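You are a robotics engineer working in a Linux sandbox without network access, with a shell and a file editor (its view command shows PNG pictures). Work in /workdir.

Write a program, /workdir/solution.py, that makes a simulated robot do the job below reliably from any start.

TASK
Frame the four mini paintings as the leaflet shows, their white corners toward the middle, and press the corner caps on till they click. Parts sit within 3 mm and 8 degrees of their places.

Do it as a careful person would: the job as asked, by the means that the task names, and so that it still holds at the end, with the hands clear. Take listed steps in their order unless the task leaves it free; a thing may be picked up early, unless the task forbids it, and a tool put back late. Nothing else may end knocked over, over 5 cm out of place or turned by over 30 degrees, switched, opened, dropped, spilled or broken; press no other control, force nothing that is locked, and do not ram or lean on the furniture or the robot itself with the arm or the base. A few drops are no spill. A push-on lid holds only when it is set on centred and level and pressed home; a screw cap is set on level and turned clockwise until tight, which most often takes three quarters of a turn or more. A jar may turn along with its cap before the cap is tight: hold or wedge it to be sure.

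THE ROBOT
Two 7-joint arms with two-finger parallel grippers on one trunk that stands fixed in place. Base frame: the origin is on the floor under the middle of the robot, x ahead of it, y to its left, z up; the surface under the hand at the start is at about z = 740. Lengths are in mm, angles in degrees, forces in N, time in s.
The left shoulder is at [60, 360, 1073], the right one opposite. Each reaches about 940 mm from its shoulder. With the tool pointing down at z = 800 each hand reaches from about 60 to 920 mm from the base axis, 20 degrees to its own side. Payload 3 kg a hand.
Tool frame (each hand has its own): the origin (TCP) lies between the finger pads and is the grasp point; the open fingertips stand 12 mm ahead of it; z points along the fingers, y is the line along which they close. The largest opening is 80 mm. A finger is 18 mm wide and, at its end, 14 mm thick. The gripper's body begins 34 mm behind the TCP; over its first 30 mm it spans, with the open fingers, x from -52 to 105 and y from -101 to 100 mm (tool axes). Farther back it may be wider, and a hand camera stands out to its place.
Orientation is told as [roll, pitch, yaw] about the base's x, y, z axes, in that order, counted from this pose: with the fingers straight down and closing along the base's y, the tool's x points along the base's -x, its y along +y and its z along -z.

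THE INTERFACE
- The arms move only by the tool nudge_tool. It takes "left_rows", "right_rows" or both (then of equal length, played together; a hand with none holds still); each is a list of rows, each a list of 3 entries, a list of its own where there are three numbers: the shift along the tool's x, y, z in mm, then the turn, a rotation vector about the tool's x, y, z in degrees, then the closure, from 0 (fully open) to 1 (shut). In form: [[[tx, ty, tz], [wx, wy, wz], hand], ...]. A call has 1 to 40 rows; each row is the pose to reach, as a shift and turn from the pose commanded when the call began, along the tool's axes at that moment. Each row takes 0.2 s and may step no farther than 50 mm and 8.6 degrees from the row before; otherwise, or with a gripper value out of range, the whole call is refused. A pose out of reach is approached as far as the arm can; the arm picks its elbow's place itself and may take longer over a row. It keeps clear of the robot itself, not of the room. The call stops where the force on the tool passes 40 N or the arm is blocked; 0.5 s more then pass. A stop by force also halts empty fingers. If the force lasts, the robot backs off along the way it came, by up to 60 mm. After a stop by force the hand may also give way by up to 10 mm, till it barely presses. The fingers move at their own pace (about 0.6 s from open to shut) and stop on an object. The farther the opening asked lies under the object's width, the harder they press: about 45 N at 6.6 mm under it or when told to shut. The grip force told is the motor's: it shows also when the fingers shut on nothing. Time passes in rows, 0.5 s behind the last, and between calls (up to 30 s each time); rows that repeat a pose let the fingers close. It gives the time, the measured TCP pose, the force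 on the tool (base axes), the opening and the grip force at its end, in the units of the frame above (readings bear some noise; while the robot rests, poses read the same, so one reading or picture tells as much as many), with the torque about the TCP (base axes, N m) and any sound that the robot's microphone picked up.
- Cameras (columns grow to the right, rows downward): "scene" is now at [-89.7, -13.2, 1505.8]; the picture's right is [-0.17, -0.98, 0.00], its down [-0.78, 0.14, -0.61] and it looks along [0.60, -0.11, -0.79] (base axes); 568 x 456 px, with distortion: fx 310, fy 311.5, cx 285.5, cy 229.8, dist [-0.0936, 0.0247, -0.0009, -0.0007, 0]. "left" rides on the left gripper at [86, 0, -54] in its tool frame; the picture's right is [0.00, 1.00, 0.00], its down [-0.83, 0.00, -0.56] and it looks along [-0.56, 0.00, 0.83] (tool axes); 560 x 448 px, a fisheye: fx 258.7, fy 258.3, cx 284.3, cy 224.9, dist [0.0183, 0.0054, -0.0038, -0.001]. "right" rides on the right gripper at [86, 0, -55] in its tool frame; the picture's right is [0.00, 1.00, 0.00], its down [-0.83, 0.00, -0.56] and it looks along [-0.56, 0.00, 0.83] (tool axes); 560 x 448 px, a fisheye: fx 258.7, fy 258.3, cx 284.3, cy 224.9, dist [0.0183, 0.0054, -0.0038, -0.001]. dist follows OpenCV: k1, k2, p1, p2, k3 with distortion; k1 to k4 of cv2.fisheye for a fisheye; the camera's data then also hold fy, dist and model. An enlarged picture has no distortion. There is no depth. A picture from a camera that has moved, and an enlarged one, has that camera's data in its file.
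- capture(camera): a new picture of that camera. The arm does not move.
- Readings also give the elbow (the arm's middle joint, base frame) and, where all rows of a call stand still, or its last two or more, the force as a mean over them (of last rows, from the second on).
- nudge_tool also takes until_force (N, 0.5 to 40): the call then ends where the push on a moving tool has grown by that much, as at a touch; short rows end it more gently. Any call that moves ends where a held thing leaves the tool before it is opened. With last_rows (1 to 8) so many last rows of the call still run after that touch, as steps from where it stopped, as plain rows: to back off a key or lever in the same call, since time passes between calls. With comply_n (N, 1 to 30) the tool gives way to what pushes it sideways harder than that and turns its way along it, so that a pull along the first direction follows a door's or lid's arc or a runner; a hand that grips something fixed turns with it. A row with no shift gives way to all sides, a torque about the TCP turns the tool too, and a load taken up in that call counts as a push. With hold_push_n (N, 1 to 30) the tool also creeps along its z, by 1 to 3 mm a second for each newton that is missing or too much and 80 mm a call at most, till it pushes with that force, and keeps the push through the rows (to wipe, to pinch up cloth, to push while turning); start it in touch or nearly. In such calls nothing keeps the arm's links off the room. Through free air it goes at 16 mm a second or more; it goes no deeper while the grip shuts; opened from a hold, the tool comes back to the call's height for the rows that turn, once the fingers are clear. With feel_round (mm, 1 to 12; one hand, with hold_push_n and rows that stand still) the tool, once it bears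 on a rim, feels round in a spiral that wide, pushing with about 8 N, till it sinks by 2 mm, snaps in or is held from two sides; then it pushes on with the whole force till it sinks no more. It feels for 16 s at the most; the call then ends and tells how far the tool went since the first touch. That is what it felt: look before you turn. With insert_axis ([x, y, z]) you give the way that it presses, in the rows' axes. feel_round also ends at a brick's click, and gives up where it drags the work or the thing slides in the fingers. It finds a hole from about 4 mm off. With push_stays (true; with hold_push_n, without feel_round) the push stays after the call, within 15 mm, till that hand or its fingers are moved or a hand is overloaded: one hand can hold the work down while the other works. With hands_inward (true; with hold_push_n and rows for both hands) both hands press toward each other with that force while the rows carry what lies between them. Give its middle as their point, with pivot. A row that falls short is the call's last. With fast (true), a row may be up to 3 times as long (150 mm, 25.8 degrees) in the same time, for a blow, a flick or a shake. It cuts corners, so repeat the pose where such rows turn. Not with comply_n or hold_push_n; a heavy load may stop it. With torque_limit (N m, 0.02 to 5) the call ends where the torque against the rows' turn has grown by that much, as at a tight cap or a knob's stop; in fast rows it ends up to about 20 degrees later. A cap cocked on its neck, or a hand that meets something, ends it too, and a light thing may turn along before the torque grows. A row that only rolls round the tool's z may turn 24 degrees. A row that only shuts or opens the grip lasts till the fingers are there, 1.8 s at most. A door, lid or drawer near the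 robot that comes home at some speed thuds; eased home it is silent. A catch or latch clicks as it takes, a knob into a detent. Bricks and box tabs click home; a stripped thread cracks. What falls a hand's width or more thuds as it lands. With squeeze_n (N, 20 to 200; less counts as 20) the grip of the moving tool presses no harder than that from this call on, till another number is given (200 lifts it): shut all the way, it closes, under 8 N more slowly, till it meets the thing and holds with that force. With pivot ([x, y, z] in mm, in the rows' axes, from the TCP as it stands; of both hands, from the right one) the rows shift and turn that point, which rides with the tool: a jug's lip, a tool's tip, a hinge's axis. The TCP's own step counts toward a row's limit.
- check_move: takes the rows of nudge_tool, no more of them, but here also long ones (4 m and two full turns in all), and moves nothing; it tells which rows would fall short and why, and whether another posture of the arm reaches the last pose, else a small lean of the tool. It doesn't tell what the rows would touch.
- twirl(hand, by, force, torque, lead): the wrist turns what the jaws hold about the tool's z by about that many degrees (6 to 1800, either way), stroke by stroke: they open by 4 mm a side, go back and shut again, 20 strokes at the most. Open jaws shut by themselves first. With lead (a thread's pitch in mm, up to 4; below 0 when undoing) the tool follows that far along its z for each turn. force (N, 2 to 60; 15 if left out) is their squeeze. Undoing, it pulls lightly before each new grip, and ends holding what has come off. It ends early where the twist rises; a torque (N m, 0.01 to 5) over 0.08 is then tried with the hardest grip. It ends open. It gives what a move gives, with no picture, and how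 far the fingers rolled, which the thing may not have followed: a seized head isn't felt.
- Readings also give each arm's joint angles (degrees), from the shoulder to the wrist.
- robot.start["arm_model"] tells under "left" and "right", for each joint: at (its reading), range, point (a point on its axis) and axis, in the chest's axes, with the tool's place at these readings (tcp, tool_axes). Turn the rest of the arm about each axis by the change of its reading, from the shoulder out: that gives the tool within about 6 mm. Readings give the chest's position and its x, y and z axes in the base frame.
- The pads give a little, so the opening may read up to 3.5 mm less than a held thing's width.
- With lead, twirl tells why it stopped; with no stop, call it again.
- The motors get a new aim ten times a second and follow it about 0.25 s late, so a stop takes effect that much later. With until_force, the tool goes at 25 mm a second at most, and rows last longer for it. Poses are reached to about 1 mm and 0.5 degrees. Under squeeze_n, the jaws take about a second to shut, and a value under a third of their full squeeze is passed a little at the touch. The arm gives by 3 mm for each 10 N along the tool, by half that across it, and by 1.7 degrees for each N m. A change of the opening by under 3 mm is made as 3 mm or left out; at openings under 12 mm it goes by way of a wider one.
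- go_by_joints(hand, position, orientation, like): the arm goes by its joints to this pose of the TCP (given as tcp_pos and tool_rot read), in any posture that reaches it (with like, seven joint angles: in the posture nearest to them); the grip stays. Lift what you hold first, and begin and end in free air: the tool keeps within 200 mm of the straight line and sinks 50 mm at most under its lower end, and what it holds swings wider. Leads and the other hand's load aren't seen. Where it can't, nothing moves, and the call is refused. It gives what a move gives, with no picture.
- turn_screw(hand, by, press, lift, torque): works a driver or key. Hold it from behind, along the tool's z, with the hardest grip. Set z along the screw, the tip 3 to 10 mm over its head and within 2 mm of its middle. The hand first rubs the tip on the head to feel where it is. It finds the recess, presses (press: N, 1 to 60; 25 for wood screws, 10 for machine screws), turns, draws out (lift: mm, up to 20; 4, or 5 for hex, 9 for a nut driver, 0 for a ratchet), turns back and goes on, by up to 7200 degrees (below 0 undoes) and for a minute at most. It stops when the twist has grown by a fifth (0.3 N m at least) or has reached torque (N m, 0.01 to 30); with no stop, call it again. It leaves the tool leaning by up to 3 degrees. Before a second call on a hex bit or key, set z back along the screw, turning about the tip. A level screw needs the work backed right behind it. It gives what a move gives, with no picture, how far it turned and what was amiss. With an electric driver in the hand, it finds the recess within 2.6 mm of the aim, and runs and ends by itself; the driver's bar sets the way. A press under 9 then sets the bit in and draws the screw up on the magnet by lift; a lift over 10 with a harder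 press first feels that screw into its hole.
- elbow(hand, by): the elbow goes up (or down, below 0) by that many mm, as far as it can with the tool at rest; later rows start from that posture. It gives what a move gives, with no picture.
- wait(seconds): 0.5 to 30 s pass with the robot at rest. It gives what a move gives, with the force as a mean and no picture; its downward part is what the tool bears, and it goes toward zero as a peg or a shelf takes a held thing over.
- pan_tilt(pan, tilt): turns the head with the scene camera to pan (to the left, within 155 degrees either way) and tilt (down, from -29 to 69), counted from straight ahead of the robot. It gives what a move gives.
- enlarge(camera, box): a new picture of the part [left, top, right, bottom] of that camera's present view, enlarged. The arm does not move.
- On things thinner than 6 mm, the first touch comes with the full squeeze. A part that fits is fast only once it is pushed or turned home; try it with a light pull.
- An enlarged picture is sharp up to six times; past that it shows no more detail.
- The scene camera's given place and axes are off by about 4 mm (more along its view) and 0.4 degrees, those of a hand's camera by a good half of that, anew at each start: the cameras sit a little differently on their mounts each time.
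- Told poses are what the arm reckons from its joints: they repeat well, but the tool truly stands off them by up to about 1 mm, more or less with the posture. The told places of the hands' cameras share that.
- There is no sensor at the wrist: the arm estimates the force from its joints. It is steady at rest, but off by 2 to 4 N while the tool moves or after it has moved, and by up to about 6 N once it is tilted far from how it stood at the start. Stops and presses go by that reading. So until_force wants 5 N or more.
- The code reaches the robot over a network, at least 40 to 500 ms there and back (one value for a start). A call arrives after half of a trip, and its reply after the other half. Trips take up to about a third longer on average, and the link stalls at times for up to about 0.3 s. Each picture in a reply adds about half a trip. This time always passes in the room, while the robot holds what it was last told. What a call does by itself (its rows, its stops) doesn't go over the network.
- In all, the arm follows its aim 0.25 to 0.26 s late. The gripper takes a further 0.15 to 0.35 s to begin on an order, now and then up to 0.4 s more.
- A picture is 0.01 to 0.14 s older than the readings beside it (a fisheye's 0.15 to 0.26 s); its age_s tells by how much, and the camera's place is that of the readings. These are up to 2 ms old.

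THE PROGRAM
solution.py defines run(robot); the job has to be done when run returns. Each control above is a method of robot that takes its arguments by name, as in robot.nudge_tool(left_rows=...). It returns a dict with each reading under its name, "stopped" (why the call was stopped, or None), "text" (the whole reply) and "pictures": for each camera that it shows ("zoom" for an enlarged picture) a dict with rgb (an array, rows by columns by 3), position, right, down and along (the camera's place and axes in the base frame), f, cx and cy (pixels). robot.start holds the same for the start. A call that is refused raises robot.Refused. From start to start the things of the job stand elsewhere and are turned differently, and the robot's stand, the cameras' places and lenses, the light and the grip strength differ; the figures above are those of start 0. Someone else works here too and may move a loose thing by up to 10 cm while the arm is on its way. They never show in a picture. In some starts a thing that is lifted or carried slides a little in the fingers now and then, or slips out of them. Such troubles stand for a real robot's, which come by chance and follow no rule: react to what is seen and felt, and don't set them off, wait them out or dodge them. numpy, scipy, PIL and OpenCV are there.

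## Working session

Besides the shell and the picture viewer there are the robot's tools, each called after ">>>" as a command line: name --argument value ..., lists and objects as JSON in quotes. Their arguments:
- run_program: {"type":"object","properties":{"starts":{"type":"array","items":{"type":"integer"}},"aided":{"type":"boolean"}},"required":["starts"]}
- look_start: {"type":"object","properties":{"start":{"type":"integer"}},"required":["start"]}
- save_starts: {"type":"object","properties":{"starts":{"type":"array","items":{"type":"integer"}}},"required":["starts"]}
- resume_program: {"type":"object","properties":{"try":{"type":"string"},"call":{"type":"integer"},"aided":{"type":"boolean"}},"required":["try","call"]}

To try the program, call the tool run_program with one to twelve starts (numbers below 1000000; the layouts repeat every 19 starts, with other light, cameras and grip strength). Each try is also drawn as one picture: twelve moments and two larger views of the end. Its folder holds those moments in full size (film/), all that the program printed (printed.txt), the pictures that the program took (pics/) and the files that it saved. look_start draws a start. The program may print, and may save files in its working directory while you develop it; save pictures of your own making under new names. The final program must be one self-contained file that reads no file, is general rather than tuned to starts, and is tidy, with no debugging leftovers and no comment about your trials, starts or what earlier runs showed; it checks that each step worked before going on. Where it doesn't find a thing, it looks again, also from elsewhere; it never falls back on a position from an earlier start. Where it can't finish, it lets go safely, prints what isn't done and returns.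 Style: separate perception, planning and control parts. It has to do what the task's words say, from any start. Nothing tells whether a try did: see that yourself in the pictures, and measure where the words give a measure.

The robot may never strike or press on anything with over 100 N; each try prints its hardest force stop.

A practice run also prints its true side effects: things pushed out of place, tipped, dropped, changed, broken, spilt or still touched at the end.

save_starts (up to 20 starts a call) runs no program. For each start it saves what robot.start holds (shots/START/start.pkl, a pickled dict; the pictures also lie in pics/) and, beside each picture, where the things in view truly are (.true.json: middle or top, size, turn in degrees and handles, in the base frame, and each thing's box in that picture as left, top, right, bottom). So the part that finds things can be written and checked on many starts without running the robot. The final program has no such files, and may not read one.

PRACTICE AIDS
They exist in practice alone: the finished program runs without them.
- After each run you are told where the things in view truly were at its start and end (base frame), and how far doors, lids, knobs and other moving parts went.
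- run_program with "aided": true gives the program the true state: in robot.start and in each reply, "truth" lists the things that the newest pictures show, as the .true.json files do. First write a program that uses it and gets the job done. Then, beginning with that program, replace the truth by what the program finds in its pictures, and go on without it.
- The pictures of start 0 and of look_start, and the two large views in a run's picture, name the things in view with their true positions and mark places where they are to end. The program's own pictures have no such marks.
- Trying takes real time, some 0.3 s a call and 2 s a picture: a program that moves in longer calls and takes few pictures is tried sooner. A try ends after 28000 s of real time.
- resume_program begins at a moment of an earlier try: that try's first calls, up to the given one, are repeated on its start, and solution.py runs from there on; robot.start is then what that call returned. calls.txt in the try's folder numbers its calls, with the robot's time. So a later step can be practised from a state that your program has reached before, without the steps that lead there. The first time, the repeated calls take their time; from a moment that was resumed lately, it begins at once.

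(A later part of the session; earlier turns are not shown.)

```bash
cd /workdir && head -420 src/f_find.py
```

```text
# ======================================================================================
# Perception: finding the board, the leaflet and the parts
# ======================================================================================

TABLE_HEIGHT = 740.0
SEARCH_STEP = 4.0
OUTWARD = (-EX, EX, -EY, EY)
# The ranges of log(red / green) and log(green / blue), measured against the bare work board.
TINTS = {'teal': ((-9, -0.18), (-0.12, 0.25)), 'pink': ((0.33, 9), (-9, -0.2)), 'blue': ((-0.8, 0.02), (-9, -0.2)),
         'gold': ((0.08, 0.5), (0.62, 9)), 'dark wood': ((0.24, 0.46), (0.2, 0.7)),
         'pale wood': ((0.12, 0.32), (0.18, 0.6)), 'neutral': ((-0.1, 0.11), (-0.12, 0.16))}
WARM_TINTS = ('gold', 'pale wood', 'dark wood')


def chroma(colours):
    logs = np.log(colours + 0.03)
    return logs[..., :2] - logs[..., 1:]


def likeness(colours, tint):
    """From 0 to 1, how much balanced colours look like the tint."""
    low, high = np.transpose(TINTS[tint])
    ratios = chroma(colours)
    return np.clip(0.5 + np.minimum(ratios - low, high - ratios).min(-1) / 0.05, 0, 1)


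def board_grey(picture, board):
    """The colour of the bare work board in a picture."""
    points = apply(board, grid(np.arange(-165, 140, 8), [*range(-350, -130, 8), *range(134, 351, 8)], [0]))
    colours = picture.sample(picture.project(points[picture.shows(points)])[0])
    middle = np.zeros(2)
    for radius in (0.3, 0.15, 0.08, 0.08):
        plain = np.linalg.norm(chroma(colours) - middle, axis=1) < radius
        middle = np.median(chroma(colours[plain]), axis=0)
    return np.median(colours[plain], axis=0)


def find_pads(pictures):
    """Where pictures, posed in the tool's frame, show the pads of the wide open fingers, and how clearly."""
    found = []
    for step in sorted(grid(*[np.arange(-9, 10, 3)] * 3), key=np.linalg.norm)[:200]:
        frame = fit(PADS, shift(*step), pictures, (3, 3, 3, 0.02, 0.02, 0.02), (3, 2, 1, 0.5, 0.5))
        found.append((frame, support(PADS, frame, pictures)[0]))
        if found[-1][1] > 0.7:
            break
    return max(found, key=lambda entry: entry[1])


def find_board_roughly(picture):
    """The likeliest pose of the board in an overview, as a cool slab with a dark panel, and its score."""
    step = 5.0
    xs, ys = np.arange(150, 1000, step), np.arange(-750, 750, step)
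    logs = np.log(picture.colours(grid(xs, ys, [TABLE_HEIGHT + 20])) + 0.04).reshape(len(xs), len(ys), 3)
    warmth, light = logs[..., 0] - logs[..., 2], logs.mean(2)
    offsets = np.arange(-430, 431, step)

    def mean(image, mask):
        return cv2.filter2D(image.astype(np.float32), -1, (mask / mask.sum()).astype(np.float32))

    found = []
    for yaw in range(-60, 61, 4):
        x, y, _ = np.moveaxis((grid(offsets, offsets, [0]) @ rot(EZ * yaw)).reshape(len(offsets), -1, 3), -1, 0)
        off_panel = np.maximum(np.abs(x) - 94, np.abs(y) - 114)
        off_board = np.maximum(np.abs(x - BOARD_SPAN[0].mean()) - 160, np.abs(y) - 360)
        dark = mean(light, (off_panel > 11) & (off_panel < 41)) - mean(light, off_panel < -4)
        cool = mean(warmth, (off_board > 5) & (off_board < 30)) - mean(warmth, (off_board < 0) & (off_panel > 11))
        score = np.maximum(dark, 0) * np.maximum(cool, 0)
        i, j = np.unravel_index(np.argmax(score), score.shape)
        found.append((pose(rot(EZ * yaw), (xs[i], ys[j], TABLE_HEIGHT + BOARD_THICKNESS)), score[i, j]))
    return max(found, key=lambda entry: entry[1])


def register(pictures, board, occluders):
    """The board's level pose near board. Each picture's camera is corrected so that it sees the board just there."""
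    board = fit(BOARD, board, pictures, (15, 15, 0.5, 0.01, 0.01, 3), (25, 15, 8, 4, 2), occluders)
    for picture in pictures:
        seen = fit(BOARD, board, [picture], (2, 2, 2, 0.25, 0.25, 0.25), (4, 2.5, 1.5, 1), occluders)
        picture.correct(board @ inverse(seen))
    return board


def over_views(pictures, points, rate, occluders=Boxes(), floor=0.3):
    """For each row of points, the mean of rate(picture, rows) over those that the pictures show, near ones counting most."""
    total, amount = np.zeros((2, len(points)))
    for picture in pictures:
        middles = points.mean(1)
        distance = np.linalg.norm(middles - picture.eye, axis=1)
        rows = np.nonzero((distance < 520) & picture.shows(middles, occluders))[0]
        for chunk in np.array_split(rows, len(rows) // 8000 + 1) if len(rows) else ():
            values, weights = rate(picture, chunk)
            weights = weights * picture.project(points[chunk])[1] * (350 / distance[chunk, None]) ** 3
            total[chunk] += (values * weights).mean(1)
            amount[chunk] += weights.mean(1)
    return total / np.maximum(amount, floor)


def tint_score(pictures, points, tint, occluders=Boxes()):
    """For each row of points, how much of it the pictures show in the tint."""
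    return over_views(pictures, points, lambda picture, rows: (likeness(picture.colours(points[rows]), tint), 1.0),
                      occluders)


def edge_score(pictures, shape, frames, occluders):
    """For each pose of the shape, roughly how much of its outline the pictures show."""
    pick = np.linspace(0, len(shape.points) - 1, 64).astype(int)
    points = apply_each(frames, shape.points[pick])

    def rate(picture, rows):
        rotations = frames[rows, :3, :3]
        way = unit(np.einsum('ni,nij->nj', picture.eye - frames[rows, :3, 3], rotations))
        facing = np.einsum('pkj,nj->npk', shape.normals[pick], way).max(2) > 0.1
        return picture.edges(points[rows], shape.tangents[pick] @ rotations.transpose(0, 2, 1)), facing

    return over_views(pictures, points, rate, occluders, floor=0.2)


def hole_score(pictures, shape, frames, occluders):
    """For each pose of the shape, how dark the pictures are where its holes should show."""
    points = apply_each(frames, shape.holes[:, :3])

    def rate(picture, rows):
        upward = np.sum(unit(picture.eye - frames[rows, :3, 3]) * frames[rows, :3, 2], axis=1)
        return picture.dark_spots(points[rows]), upward[:, None] * shape.holes[:, 3] > 0.25

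    return over_views(pictures, points, rate, occluders, floor=0.1)


def find_leaflet(pictures, board):
    """The pose of the middle of the leaflet's lower edge, or None."""
    xs, ys = np.arange(150, 380, 4), np.arange(-600, 601, 4)
    points = apply(board, grid(xs, ys, [-BOARD_THICKNESS]))[:, None]
    paper = (tint_score(pictures, points, 'neutral') - tint_score(pictures, points, 'pale wood')).reshape(len(xs), -1)
    along = np.linspace(-200, 200, 30)
    inside = np.vstack([grid([7], along, [0]), grid([12, 18, 24], [-202, -196, 196, 202], [0])])
    outside = np.vstack([grid([-7], along, [0]), grid([-2, 4, 10], [-232, -224, 224, 232], [0])])
    frames = poses(rot(np.arange(-24, 25, 2)[:, None] * EZ)[:, None],
                   grid(np.arange(156, 320, 4), np.arange(-320, 321, 8), [-BOARD_THICKNESS]))

    def mean(marks):
        cells = np.rint((apply_each(frames, marks)[..., :2] - (xs[0], ys[0])) / 4).astype(int)
        return paper[tuple(np.moveaxis(np.clip(cells, 0, np.array(paper.shape) - 1), -1, 0))].mean(1)

    scores = mean(inside) - mean(outside)
    if scores.max() < 0.6:
        return None
    screens = board_boxes().moved(board)
    return fit(leaflet_shape(), board @ frames[np.argmax(scores)], pictures, (3, 5, 4, 0.01, 0.05, 1.5), (6, 4, 3, 2), screens)


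def off_board(spots):
    """How far spots in the board's frame lie outside each of its four edges."""
    return np.stack([BOARD_SPAN[0, 0] - spots[..., 0], spots[..., 0] - BOARD_SPAN[0, 1],
                     BOARD_SPAN[1, 0] - spots[..., 1], spots[..., 1] - BOARD_SPAN[1, 1]], axis=-1)


def off_board_direction(board, frame):
    """The outward direction at the edge of the board that a pose is nearest to, or farthest beyond."""
    return board[:3, :3] @ OUTWARD[np.argmax(off_board(apply(inverse(board), frame[:3, 3])))]


def resting_poses(kind, spots, step):
    """The poses, in the board's frame, in which a part can rest over the spots: flat, or leaning on the board's edge."""
    yaws = rot(np.arange(0, 180, 3 if kind.slender else 7.5)[:, None] * EZ)
    sides = [np.eye(3), rot(90 * EX), rot(-90 * EX), rot(180 * EX)][:4 if kind.slender else 2]
    outside = off_board(spots)
    floor = np.where(outside.max(1) > 0, -BOARD_THICKNESS, 0.0)
    found = [poses((yaws @ side)[:, None], np.column_stack([spots[:, :2], floor + np.abs(side[2]) @ kind.half]))
             for side in sides]
    for edge, outward in enumerate(OUTWARD):
        near = spots[(outside.argmax(1) == edge) & (outside[:, edge] > -step)]
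        overhang = off_board(near)[:, edge]
        reach = np.abs(outward @ yaws)[:, :2] @ kind.half[:2]
        slope = np.arange(BOARD_THICKNESS + 3, 2 * kind.half[0], 4.0)
        lean = np.arcsin(BOARD_THICKNESS / slope)
        needed = (slope - reach[:, None]) * np.cos(lean) + kind.half[2] * np.sin(lean)
        i, j, k = np.nonzero((np.abs(overhang[:, None, None] - needed) < step / 2) & (slope < 2 * reach[:, None] + 4))
        if len(i):
            middles = near[i] + (needed[j, k] - overhang[i])[:, None] * outward
            middles[:, 2] = reach[j] * np.sin(lean[k]) + kind.half[2] * np.cos(lean[k]) - BOARD_THICKNESS
            found.append(poses(rot(np.degrees(lean[k])[:, None] * np.cross(EZ, outward)) @ yaws[j], middles))
    return np.concatenate(found)


def lies_flat(frame):
    return np.abs(frame[2, :3]).max() > np.cos(np.radians(2.5))


def at_rest(kind, frame, board):
    """The pose in which a part comes to rest on the board when it is let go at frame."""
    side = np.argmax(np.abs(frame[2, :3]))
    rotation = swing(frame[:3, side] * np.sign(frame[2, side]), EZ) @ frame[:3, :3]
    return pose(rotation, (*frame[:2, 3], board[2, 3] + kind.half[side]))


def nearest_views(pictures, point):
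    shown = [picture for picture in pictures if picture.shows(point[None])[0]]
    return sorted(shown, key=lambda picture: np.linalg.norm(picture.eye - point))[:3]


def inner_points(kind):
    """Points well inside a part."""
    if kind.slender:
        return grid(np.linspace(-0.78, 0.78, 9), [0], [0]) * kind.half
    return grid([-0.7, 0, 0.7], [-0.55, 0.55], [0]) * kind.half


def judge(kind, frame, pictures, occluders):
    """A part at frame, scored by how well its edges, colour, holes and ends show in the pictures."""
    def tinted(points, *others):
        return tint_score(pictures, apply(frame, points)[:, None], kind.tint, sum(others, occluders))

    score = support(kind.shape, frame, pictures, occluders)[0] * tinted(inner_points(kind)).mean() ** 0.5
    if len(kind.shape.holes):
        score *= 0.6 + 0.4 * hole_score(pictures, kind.shape, frame[None], occluders)[0]
    if kind.slender:
        ends = grid([-1, 1], [0], [0]) * kind.half + kind.solids.frames[0, :3, 3]
        score *= (0.6 + 0.4 * tinted(ends * (0.95, 1, 1)).min()) * (1.0 if tilt(frame) < 120 else 0.75)
        score *= 1.0 - 0.4 * tinted(ends * (1.1, 1, 1), kind.solids.moved(frame).grown(2)).max()
    return Part(kind, frame, score)


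def refine(kind, frame, pictures, occluders, reaches=(4, 2.5, 1.5, 1)):
    """The part near frame that fits the pictures best."""
    spread = (4, 4, 0.7, 0.3, 0.3, 6) if lies_flat(frame) else (4, 4, 3, 5, 5, 6)
    return judge(kind, fit(kind.shape, frame, pictures, spread, reaches, occluders), pictures, occluders)


def search(kind, pictures, board, spots, occluders, tries):
    """Likely parts of a kind over the spots (in the board's frame) that rest on the board or the table."""
    spots = spots + EZ * np.where(spots[:, 2:] < -1, 15.0, 9.0)
    spots = spots[tint_score(pictures, apply(board, spots)[:, None], kind.tint, occluders) > 0.45]
    frames = board @ resting_poses(kind, spots, SEARCH_STEP)
    if kind is SPACER:
        frames = frames[hole_score(pictures, kind.shape, frames, occluders) > 0.25]
    points = inner_points(kind)
    frames = frames[tint_score(pictures, apply_each(frames, points[[0, -1]]), kind.tint) > 0.35]
    colour = tint_score(pictures, apply_each(frames, points), kind.tint, occluders)
    best = np.argsort(-colour)[:min(40000, np.sum(colour > 0.5))]
    frames = frames[best]
    scores = colour[best] * edge_score(pictures, kind.shape, frames, occluders) * (1 - tilt(frames) / 900)
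    ends = apply_each(frames, grid([-1, 1], [0], [0]) * kind.half)
    found = []
    while len(found) < tries and scores.max(initial=0) > 0.15:
        best = np.argmax(scores)
        found.append(refine(kind, frames[best], nearest_views(pictures, frames[best, :3, 3]), occluders))
        moved = np.minimum(*[np.linalg.norm(ends - pair, axis=2).max(1) for pair in (ends[best], ends[best, ::-1])])
        alike = frames[:, :3, 2] @ frames[best, :3, 2] > 0.95
        scores = scores * np.where(moved < 0.7 * kind.half[0], np.where(alike & (moved < 9), 0.0, 0.85), 1.0)
    return found


def search_caps(pictures, board, spots, occluders):
    """Small golden blobs over the spots, as upright caps."""
    ring = rot(np.arange(0, 360, 45)[:, None] * EZ) @ EX
    frames = board @ poses(np.eye(3), spots + EZ * CAP.half[2])
    inside = tint_score(pictures, apply_each(frames, 4.5 * ring), 'gold', occluders)
    frames, inside = frames[inside > 0.25], inside[inside > 0.25]
    scores = inside - 1.5 * tint_score(pictures, apply_each(frames, 17 * ring), 'gold', occluders)
    found = []
    while scores.max(initial=0) > 0.15:
        best = np.argmax(scores)
        distance = np.linalg.norm(frames[:, :2, 3] - frames[best, :2, 3], axis=1)
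        weights = np.maximum(scores - 0.6 * scores[best], 0) * (distance < 9)
        frame = frames[best].copy()
        frame[:2, 3] = weights @ frames[:, :2, 3] / weights.sum()
        found.append(Part(CAP, frame, 0.7 * scores[best]))
        scores[distance < 14] = 0
    return found


class Trace:
    """Where a picture shows a kind's tint that no known thing explains (1), and where it shows another (-1).

    It is a chart of the board's plane round some spots. Its points are given in the board's frame.
    """

    def __init__(self, kind, picture, board, known, spots):
        self.eye = apply(inverse(board), picture.eye)
        self.low, high = spots[:, :2].min(0) - 90, spots[:, :2].max(0) + 90
        self.cell = (high - self.low).max() / 260
        xs, ys = (np.arange(self.low[k], high[k], self.cell) for k in (0, 1))
        cells = grid(xs, ys, [0])
        points = apply(board, cells)
        values = picture.shows(points) * (2 * likeness(picture.colours(points), kind.tint) - 1)
        covered = solids_of(known).hide(picture.eye, points)
        values[covered] = np.maximum(values[covered], -0.4)
        if kind.tint in WARM_TINTS:
            warm = solids_of([part for part in known if part.kind.tint in WARM_TINTS]).grown(1.5)
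            rows = np.nonzero(values > 0)[0]
            values[rows] *= ~(warm + fittings_boxes().moved(board)).hide(picture.eye, points[rows])
            values[rows] *= off_board(cells[rows]).max(1) < -2
        self.values = np.pad(cv2.GaussianBlur(values.reshape(len(xs), -1), (0, 0), 3 / self.cell), 1)

    def at(self, points):
        """The trace along the rays through points."""
        rays = points - self.eye
        charted = self.eye[:2] + rays[..., :2] * self.eye[2] / np.maximum(-rays[..., 2:], 1)
        cells = np.clip(np.rint((charted - self.low) / self.cell).astype(int) + 1, 0, np.array(self.values.shape) - 1)
        return self.values[cells[..., 0], cells[..., 1]]


def skin(kind):
    """Points spread over a part's faces, and their normals, each as long as the area that it stands for."""
    counts = np.clip(np.rint(kind.half / 6), 2, 12)
    points, normals = [], []
    for axis, side in itertools.product(range(3), (-1, 1)):
        face = grid(*[[side] if k == axis else (2 * np.arange(counts[k]) + 1) / counts[k] - 1 for k in range(3)])
        points.append(face * kind.half)
        normals += [side * np.eye(3)[axis] * np.prod(kind.size) / kind.size[axis] / len(face)] * len(face)
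    return np.vstack(points), np.array(normals)


def covering_poses(kind, traces, spots):
    """Poses over the spots, at any tilt, in which a part covers the traces well, the best first. A random search."""
    points, normals = skin(kind)
    random = np.random.default_rng(0)

    def cover(frames):
        placed = apply_each(frames, points)
        ways = [unit(np.einsum('ni,nij->nj', trace.eye - frames[:, :3, 3], frames[:, :3, :3])) for trace in traces]
        total = sum(np.sum(trace.at(placed) * np.maximum(way @ normals.T, 0), axis=1) for trace, way in zip(traces, ways))
        floor = np.where(off_board(placed).max(-1) > 0, -BOARD_THICKNESS, 0.0)
        return np.where(np.all(placed[..., 2] > floor - 2, axis=1), total, -np.inf)

    middles = (spots[:, None] + np.outer(np.arange(6, 40, 5), EZ)).reshape(-1, 3)
    seen = sum(trace.at(middles) for trace in traces)
    middles = random.choice(middles[seen >= seen.max() - 0.4 * abs(seen.max())], 6000)
    angles = random.normal(size=(len(middles), 3)) * (90, 12 if kind.slender else 30, 180)
    frames = poses(Rotation.from_euler('xyz', angles, degrees=True).as_matrix(), middles)
    scores, levers = cover(frames), np.sqrt(kind.half @ kind.half - kind.half ** 2)
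    for count, pace in ((1500, 8), (1000, 6), (600, 4), (300, 3), (200, 2), (100, 1.2)):
        best = np.argsort(-scores)[:count]
        frames, scores = frames[best], scores[best]
        for _ in range(18):
            steps = pace * random.normal(size=(count, 6)) * (random.random((count, 6)) < 0.5)
            tried = frames @ poses(rot(np.degrees(steps[:, 3:] / levers)), steps[:, :3])
            rated = cover(tried)
            frames[rated > scores], scores = tried[rated > scores], np.maximum(scores, rated)
    return frames[np.argsort(-scores)[:np.sum(scores > np.abs(normals).sum() / 60)]]


def search_fallen(kind, pictures, board, known, spots, occluders):
    """Likely parts of a kind over the spots, also where they have fallen on other things."""
    if kind is CAP:
        return search_caps(pictures, board, spots, occluders + fittings_boxes().moved(board))
    frames = board @ covering_poses(kind, [Trace(kind, picture, board, known, spots) for picture in pictures], spots)
    spreads = frames[:, :3, :3] * kind.half @ frames[:, :3, :3].transpose(0, 2, 1)
    extents = np.hstack([frames[:, :3, 3], spreads.reshape(-1, 9)])
    found = []
    while len(frames) and len(found) < 12:
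        views = nearest_views(pictures, frames[0, :3, 3])
        for roll in range(0, 360, 90 if kind.slender else 360) if views else ():
            frame = fit(kind.shape, frames[0] @ turn(EX, roll), views, (5, 5, 5, 12, 12, 12), (6, 4, 2.5, 1.5, 1), occluders)
            found.append(judge(kind, frame, views, occluders))
        others = np.linalg.norm(extents - extents[0], axis=1) > 5
        frames, extents = frames[others], extents[others]
    return found


def whiteness(kind, frame, pictures, occluders):
    """How white a painting's white corner shows if it is at frame; a third where no picture shows that face."""
    points = apply(frame, kind.white_corner * np.array([[1, 1, 1], [0.88, 1, 1], [1, 0.82, 1], [1.08, 1.1, 1]]))
    facing = [picture for picture in pictures if unit(picture.eye - points[0]) @ frame[:3, 2] > 0.2]

    def rate(picture, rows):
        colours = picture.colours(points[rows, None])
        return likeness(colours, 'neutral') * np.clip((colours.mean(-1) - 0.8) / 0.5, 0, 1), 1.0

    shown = any(picture.shows(points, occluders).any() for picture in facing)
    return over_views(facing, points[:, None], rate, occluders).mean() if shown else 0.3


def oriented(part, pictures, board, occluders, before=None):
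    """The part with its top side settled, which its outline leaves open. In doubt it is as it was seen before.

    A painting tells it by its white corner. A spacer is taken to have its top up or, having tipped off the board,
    away from the board.
    """
    def likelihood(frame):
        kept = before is not None and apart(frame, before)[1] < 90
        if part.kind.white_corner:
            return whiteness(part.kind, frame, pictures, occluders) + 0.25 * kept
        return frame[:3, 2] @ (EZ + 0.3 * off_board_direction(board, frame)) + 1.6 * kept

    if part.kind.white_corner or part.kind is SPACER:
        part.frame = max((part.frame @ turn(axis, 180) for axis in (np.zeros(3), EX, EY, EZ)), key=likelihood)
    return part


def with_best(found, candidates, scene):
    """The parts found, and the best of the candidates as far as the scene lacks them and has room for them."""
    found = list(found)
    for part in sorted(candidates, key=scene.belief, reverse=True):
        needed = sum(other.kind is part.kind for other in found) < scene.missing().count(part.kind)
        if needed and part.score > 0.2 and not part.solids.grown(-3).touching(solids_of(scene.parts + found)).any():
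            found.append(part)
    return found


def find_parts(pictures, scene, spots):
    """The parts that the scene lacks which the pictures show over the spots.

    Those that are not plainly seen lying about the panel are also looked for on top of things.
    """
    board, wanted, found = scene.board, scene.missing() if len(spots) else [], []
    plain = spots[(spots[:, 2] < 1) & ((np.abs(spots[:, 0] - 4) > 112) | (np.abs(spots[:, 1]) > 126))]
    for group in (PAINTINGS, [LONG_RAIL, SHORT_RAIL], [SPACER], [CAP]):
        occluders, candidates = scene.screens() + solids_of(found), []
        for kind in group:
            if kind in wanted and len(plain):
                candidates += (search_caps(pictures, board, plain, occluders) if kind is CAP else
                               search(kind, pictures, board, plain, occluders, 5 + 5 * wanted.count(kind)))
        found = with_best(found, candidates, scene)
    sure = [part for part in found if scene.belief(part) > (0.3 if part.kind is CAP else 0.5)]
    occluders, candidates = scene.screens() + solids_of(sure), [part for part in found if part not in sure]
    for kind in KINDS:
        if sum(part.kind is kind for part in sure) < wanted.count(kind):
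            candidates += [Part(kind, part.frame, 0.85 * part.score)
```

```bash
cd /workdir && tail -n +421 src/f_find.py
```

```text
                           for part in search_fallen(kind, pictures, board, scene.parts + sure, spots, occluders)]
    found = with_best(sure, candidates, scene)
    return [oriented(part, pictures, board, scene.screens() + solids_of([other for other in found if other is not part]))
            for part in found]


# ======================================================================================
# Perception: close looks at a single part
# ======================================================================================

SURE_SCORE = 0.6


def clear_score(kind):
    """The score from which a close look counts as showing a part."""
    return 0.33 if kind is CAP else 0.55


def close_score(kind, frame, pictures, occluders):
    """From 0 to 1, how well close pictures bear out a part at frame. Flat faces may glare, so only their edges count."""
    edges = support(kind.shape, frame, pictures, occluders)[0]
    if kind is CAP:
        colour = tint_score(pictures, apply(frame, inner_points(kind))[:, None], kind.tint).mean()
        return edges * min(1.0, 0.3 + 1.5 * colour) * cap_end_score(frame, pictures, occluders)
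    return edges * min(1.0, 0.3 + 1.6 * weakest_side(kind, frame, pictures, occluders))


def weakest_side(kind, frame, pictures, occluders):
    """How well the pictures bear out the edges at the worst of a part's ends and sides; 0.6 for one out of view."""
    matches = [Match(kind.shape, frame, picture, occluders, 1.0) for picture in pictures]
    points, tangents, agreement = map(np.concatenate, zip(*[(m.local, m.tangents, m.agreement(frame)) for m in matches]))
    sides = [(side * points[:, axis] > 0.75 * kind.half[axis]) & (np.abs(tangents[:, axis]) < 0.7)
             for axis in (0, 1) for side in (-1, 1)]
    return min((agreement[side].sum() + 1.2) / (side.sum() + 2) for side in sides)


def cap_end_score(frame, pictures, occluders):
    """How well it agrees with the pictures that a cap at frame has its dark hole in its base and none in its top."""
    ring = rot(np.outer(np.arange(0, 360, 30), EZ)) @ EX
    scores = [1.0]
    for picture, end in itertools.product(pictures, (-1, 1)):
        middle = apply(frame, end * CAP.half[2] * EZ)
        if end * unit(picture.eye - middle) @ frame[:3, 2] > 0.25 and picture.shows(middle[None], occluders)[0]:
            inner, outer = (np.median(picture.colours(middle + radius * ring @ frame[:3, :3].T).mean(1))
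                            for radius in (1.8, 4.8))
            hollow = np.clip(np.log((outer + 0.02) / (inner + 0.02)) / 0.5 - 0.3, 0, 1)
            scores.append(1 - 0.3 * (hollow if end > 0 else 1 - hollow))
    return min(scores)


def guesses(part, pictures, scene):
    """Poses to start from in a close look at a part: it may lie on another side than it seemed from afar."""
    if part.kind is CAP:
        spots = scene.floor_under(apply(inverse(scene.board), part.frame[:3, 3]) + grid(*[np.arange(-16, 17, 2)] * 2, [0]), part)
        blobs = [blob.frame for blob in search_caps(pictures[-1:], scene.board, spots, scene.screens(part))[:2]]
        sides = [np.eye(4), turn(EX, 180)] + [shift(z=0.75) @ turn(EZ, yaw) @ turn(EY, 90) for yaw in range(0, 360, 20)]
        return [part.frame] + [blob @ side for blob in blobs for side in sides]
    if part.kind.slender:
        frames = [part.frame @ turn(EX, angle) for angle in range(0, 360, 90)]
        heights = [part.kind.half[1 + np.argmax(np.abs(frame[2, 1:3]))] for frame in frames]
        return [raised(frame, height - heights[0]) for frame, height in zip(frames, heights)]
    return [part.frame] + [shift(*step) @ part.frame for step in 6 * np.array([EX, -EX, EY, -EY])]


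def examine(part, pictures, scene):
    """A loose part as close pictures show it, scored by the last of them."""
    occluders = scene.screens(part)

    def settled(frame, reaches):
        spread = (3, 3, 1.5, 0.3, 0.3, 8) if lies_flat(frame) else (3, 3, 1.2, 2, 2, 6)
        frame = fit(part.kind.shape, frame, pictures, spread, reaches, occluders)
        return Part(part.kind, frame, close_score(part.kind, frame, pictures, occluders))

    found = sorted((settled(frame, (4, 2, 1)) for frame in guesses(part, pictures, scene)),
                   key=lambda guess: -guess.score)
    best = max((settled(guess.frame, (1.5, 0.8, 0.5)) for guess in found[:3]), key=lambda guess: guess.score)
    best.score = close_score(part.kind, best.frame, pictures[-1:], occluders)
    return oriented(best, pictures, scene.board, occluders, part.frame)


def measure_grip(kind, tool, grip, pictures):
    """The tool's pose in the frame of the part between its jaws, and how clearly that shows.

    The part may have slid, and a cap may have rolled over; such a pose has to fit better by a margin.
    """
    def settled(frame, spread, reaches, margin):
        frame = fit(kind.shape, tool @ frame, pictures, spread, reaches, basis=tool[:3, :3])
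        return frame, support(kind.shape, frame, pictures)[0], margin

    held = inverse(grip)
    found = [settled(held, (2, 0.3, 1, 0.6, 1.5, 0.6), (3, 2, 1, 0.6), 0.0)]
    for along, down, angle in grid([-8, 0, 8], [-5, 0, 5], [-12, 0, 12]) if found[0][1] < 0.5 else ():
        found.append(settled(shift(along, 0, down) @ turn(EY, angle) @ held, (4, 0.3, 3, 0.6, 6, 0.6), (5, 3, 1.5, 0.6), 0.05))
    for angle in range(45, 360, 45) if kind is CAP else ():
        rolled = pose(rot(angle * EY) @ held[:3, :3], held[:3, 3])
        found.append(settled(rolled, (2, 0.5, 2, 10, 15, 10), (3, 2, 1, 0.6), 0.16))
    frame, score, _ = max(found, key=lambda entry: entry[1] - entry[2])
    return inverse(frame) @ tool, score


def find_post(tip, pictures, occluders):
    """The pose of a post's top near tip, and how clearly it shows."""
    frames = [fit(POST_TIP, shift(*step) @ tip, pictures, (1, 1, 0.1, 0.01, 0.01, 0.01), (0.9, 0.5, 0.3), occluders)
              for step in grid(*[np.linspace(-2.4, 2.4, 5)] * 2, [0])]
    return max(((frame, support(POST_TIP, frame, pictures, occluders)[0]) for frame in frames), key=lambda pair: pair[1])


def find_seated(part, target, pictures, scene):
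    """A part that should sit at target, as the pictures show it."""
    kind, occluders = part.kind, scene.screens(part)
    sideways = 0.5 if kind is CAP else 1.5
    frames = [fit(kind.shape, raised(target, height), pictures, (sideways, sideways, 3, 3, 3, 2), (3, 2, 1, 0.6), occluders)
              for height in (0, 4, 9)]
    found = [Part(kind, frame, support(kind.shape, frame, pictures, occluders)[0]) for frame in frames]
    return oriented(max(found, key=lambda seen: seen.score + 0.05 * (seen is found[0])), pictures, scene.board, occluders, target)


class Scene:
    """What is known of the table: the board, the leaflet (in the board's frame) and the parts."""

    SIDES = Boxes.spanning((-900, 900, -900, 900, -60, -BOARD_THICKNESS), (-400, 600, -900, -650, -60, 900),
                           (-220, 600, 545, 900, -60, 45))

    def __init__(self, board):
        self.board = self.surveyed_board = board
        self.leaflet = Boxes.spanning((160, 400, -450, 450, -20, 270))
        self.parts, self.refuted = [], []

    def move_board(self, board, surveyed=False):
        """Take the board to be at another pose, and all that lies about along with it.

        Single pictures only adjust the pose; they start from the surveyed one, so that their errors do not add up.
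        """
        if surveyed:
            self.surveyed_board = board
        for part in self.parts:
            if not part.held:
                part.frame = board @ inverse(self.board) @ part.frame
        self.board = board

    def lying(self, without=None):
        return solids_of([part for part in self.parts if part is not without and not part.held])

    def fixed(self):
        """The board and what has been fitted on it."""
        return board_boxes().moved(self.board) + solids_of([part for part in self.parts if part.place is not None])

    def obstacles(self, without=None):
        return (board_boxes() + self.SIDES + self.leaflet.grown(1)).moved(self.board) + self.lying(without)

    def screens(self, without=None):
        """What may hide a part from a camera."""
        return ((board_boxes(3.0) + self.leaflet).moved(self.board) + self.lying(without)).grown(-0.3)

    def overhang(self, part):
        """How far a part's middle lies outside the board."""
        return off_board(apply(inverse(self.board), part.frame[:3, 3])).max()

    def free_places(self, kind):
        return [place for place in kind.places if not any(part.place is place for part in self.parts)]

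    def seat(self, part, place):
        part.frame, part.place = self.board @ place, place

    def loose(self, kinds):
        return [part for part in self.parts if part.kind in kinds and part.place is None]

    def step(self):
        """The kinds of part that the leaflet asks for next; none when the frame is done."""
        return next((kinds for kinds in STEPS if any(self.free_places(kind) for kind in kinds)), [])

    def in_the_way(self, part):
        """Whether a part lies on the panel or on another part, or is a cap that the frame would shut in behind it."""
        if part.kind is CAP and off_board(apply(inverse(self.board), part.frame[:3, 3]))[1] > -6:
            return True
        lower = [other for other in self.parts if other.frame[2, 3] < part.frame[2, 3] - 4]
        panel = Boxes.spanning((-98, 98, -118, 118, 0, PANEL_TOP)).moved(self.board)
        return part.solids.moved(shift(z=-3)).touching(panel + solids_of(lower)).any()

    def due(self):
        """The loose parts to deal with now: first those in the way, then those of the present step."""
        return [part for part in self.loose(KINDS) if part.setbacks < 5 and self.in_the_way(part)] or self.loose(self.step())

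    def place_under(self, part):
        """A free place of the present step that a loose part already sits on or over, with its pose there; or None.

        A part that will not go home there counts as loose in the end.
        """
        for place in self.free_places(part.kind) if part.kind in self.step() and part.setbacks < 4 else ():
            for target in self.board @ place @ np.array(part.kind.symmetries):
                offsets = apply(part.frame, part.kind.box.corners()) - apply(target, part.kind.box.corners())
                if np.abs(offsets[:, :2]).max() < 3.5 and offsets[:, 2].max() < part.kind.lead - 2:
                    return place, target
        return None

    def missing(self):
        """One entry for each part that is not known to be anywhere."""
        return [kind for kind in KINDS for _ in range(len(kind.places) - sum(part.kind is kind for part in self.parts))]

    def refute(self, part):
        self.parts.remove(part)
        self.refuted.append(part)

    def belief(self, part):
        """The score of a find, but lower for a weak one where a close look has shown no such part."""
        refuted = sum(other.kind is part.kind and apart(other.frame, part.frame)[0] < 12 for other in self.refuted)
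        return part.score * (1.0 if part.score > 0.55 else 0.5 ** refuted)

    def floor_under(self, spots, without=None):
        """The spots (in the board's frame), each set on the table or on whatever else is highest there."""
        solids = board_boxes() + self.lying(without).moved(inverse(self.board))
        low, drop = spots * (1, 1, 0) - BOARD_THICKNESS * EZ, 150 * EZ
        return low + np.outer(1 - solids.free_share(low + drop, low), drop)

    def spots(self, near=None, radius=140.0):
        """Points in the board's frame on which parts may lie: all, or those near a point of the room."""
        spots = grid(np.arange(-215, 260, SEARCH_STEP), np.arange(-520, 521, SEARCH_STEP), [0])
        if near is not None:
            spots = spots[np.linalg.norm((apply(self.board, spots) - near)[:, :2], axis=1) < radius]
        return self.floor_under(spots)
```

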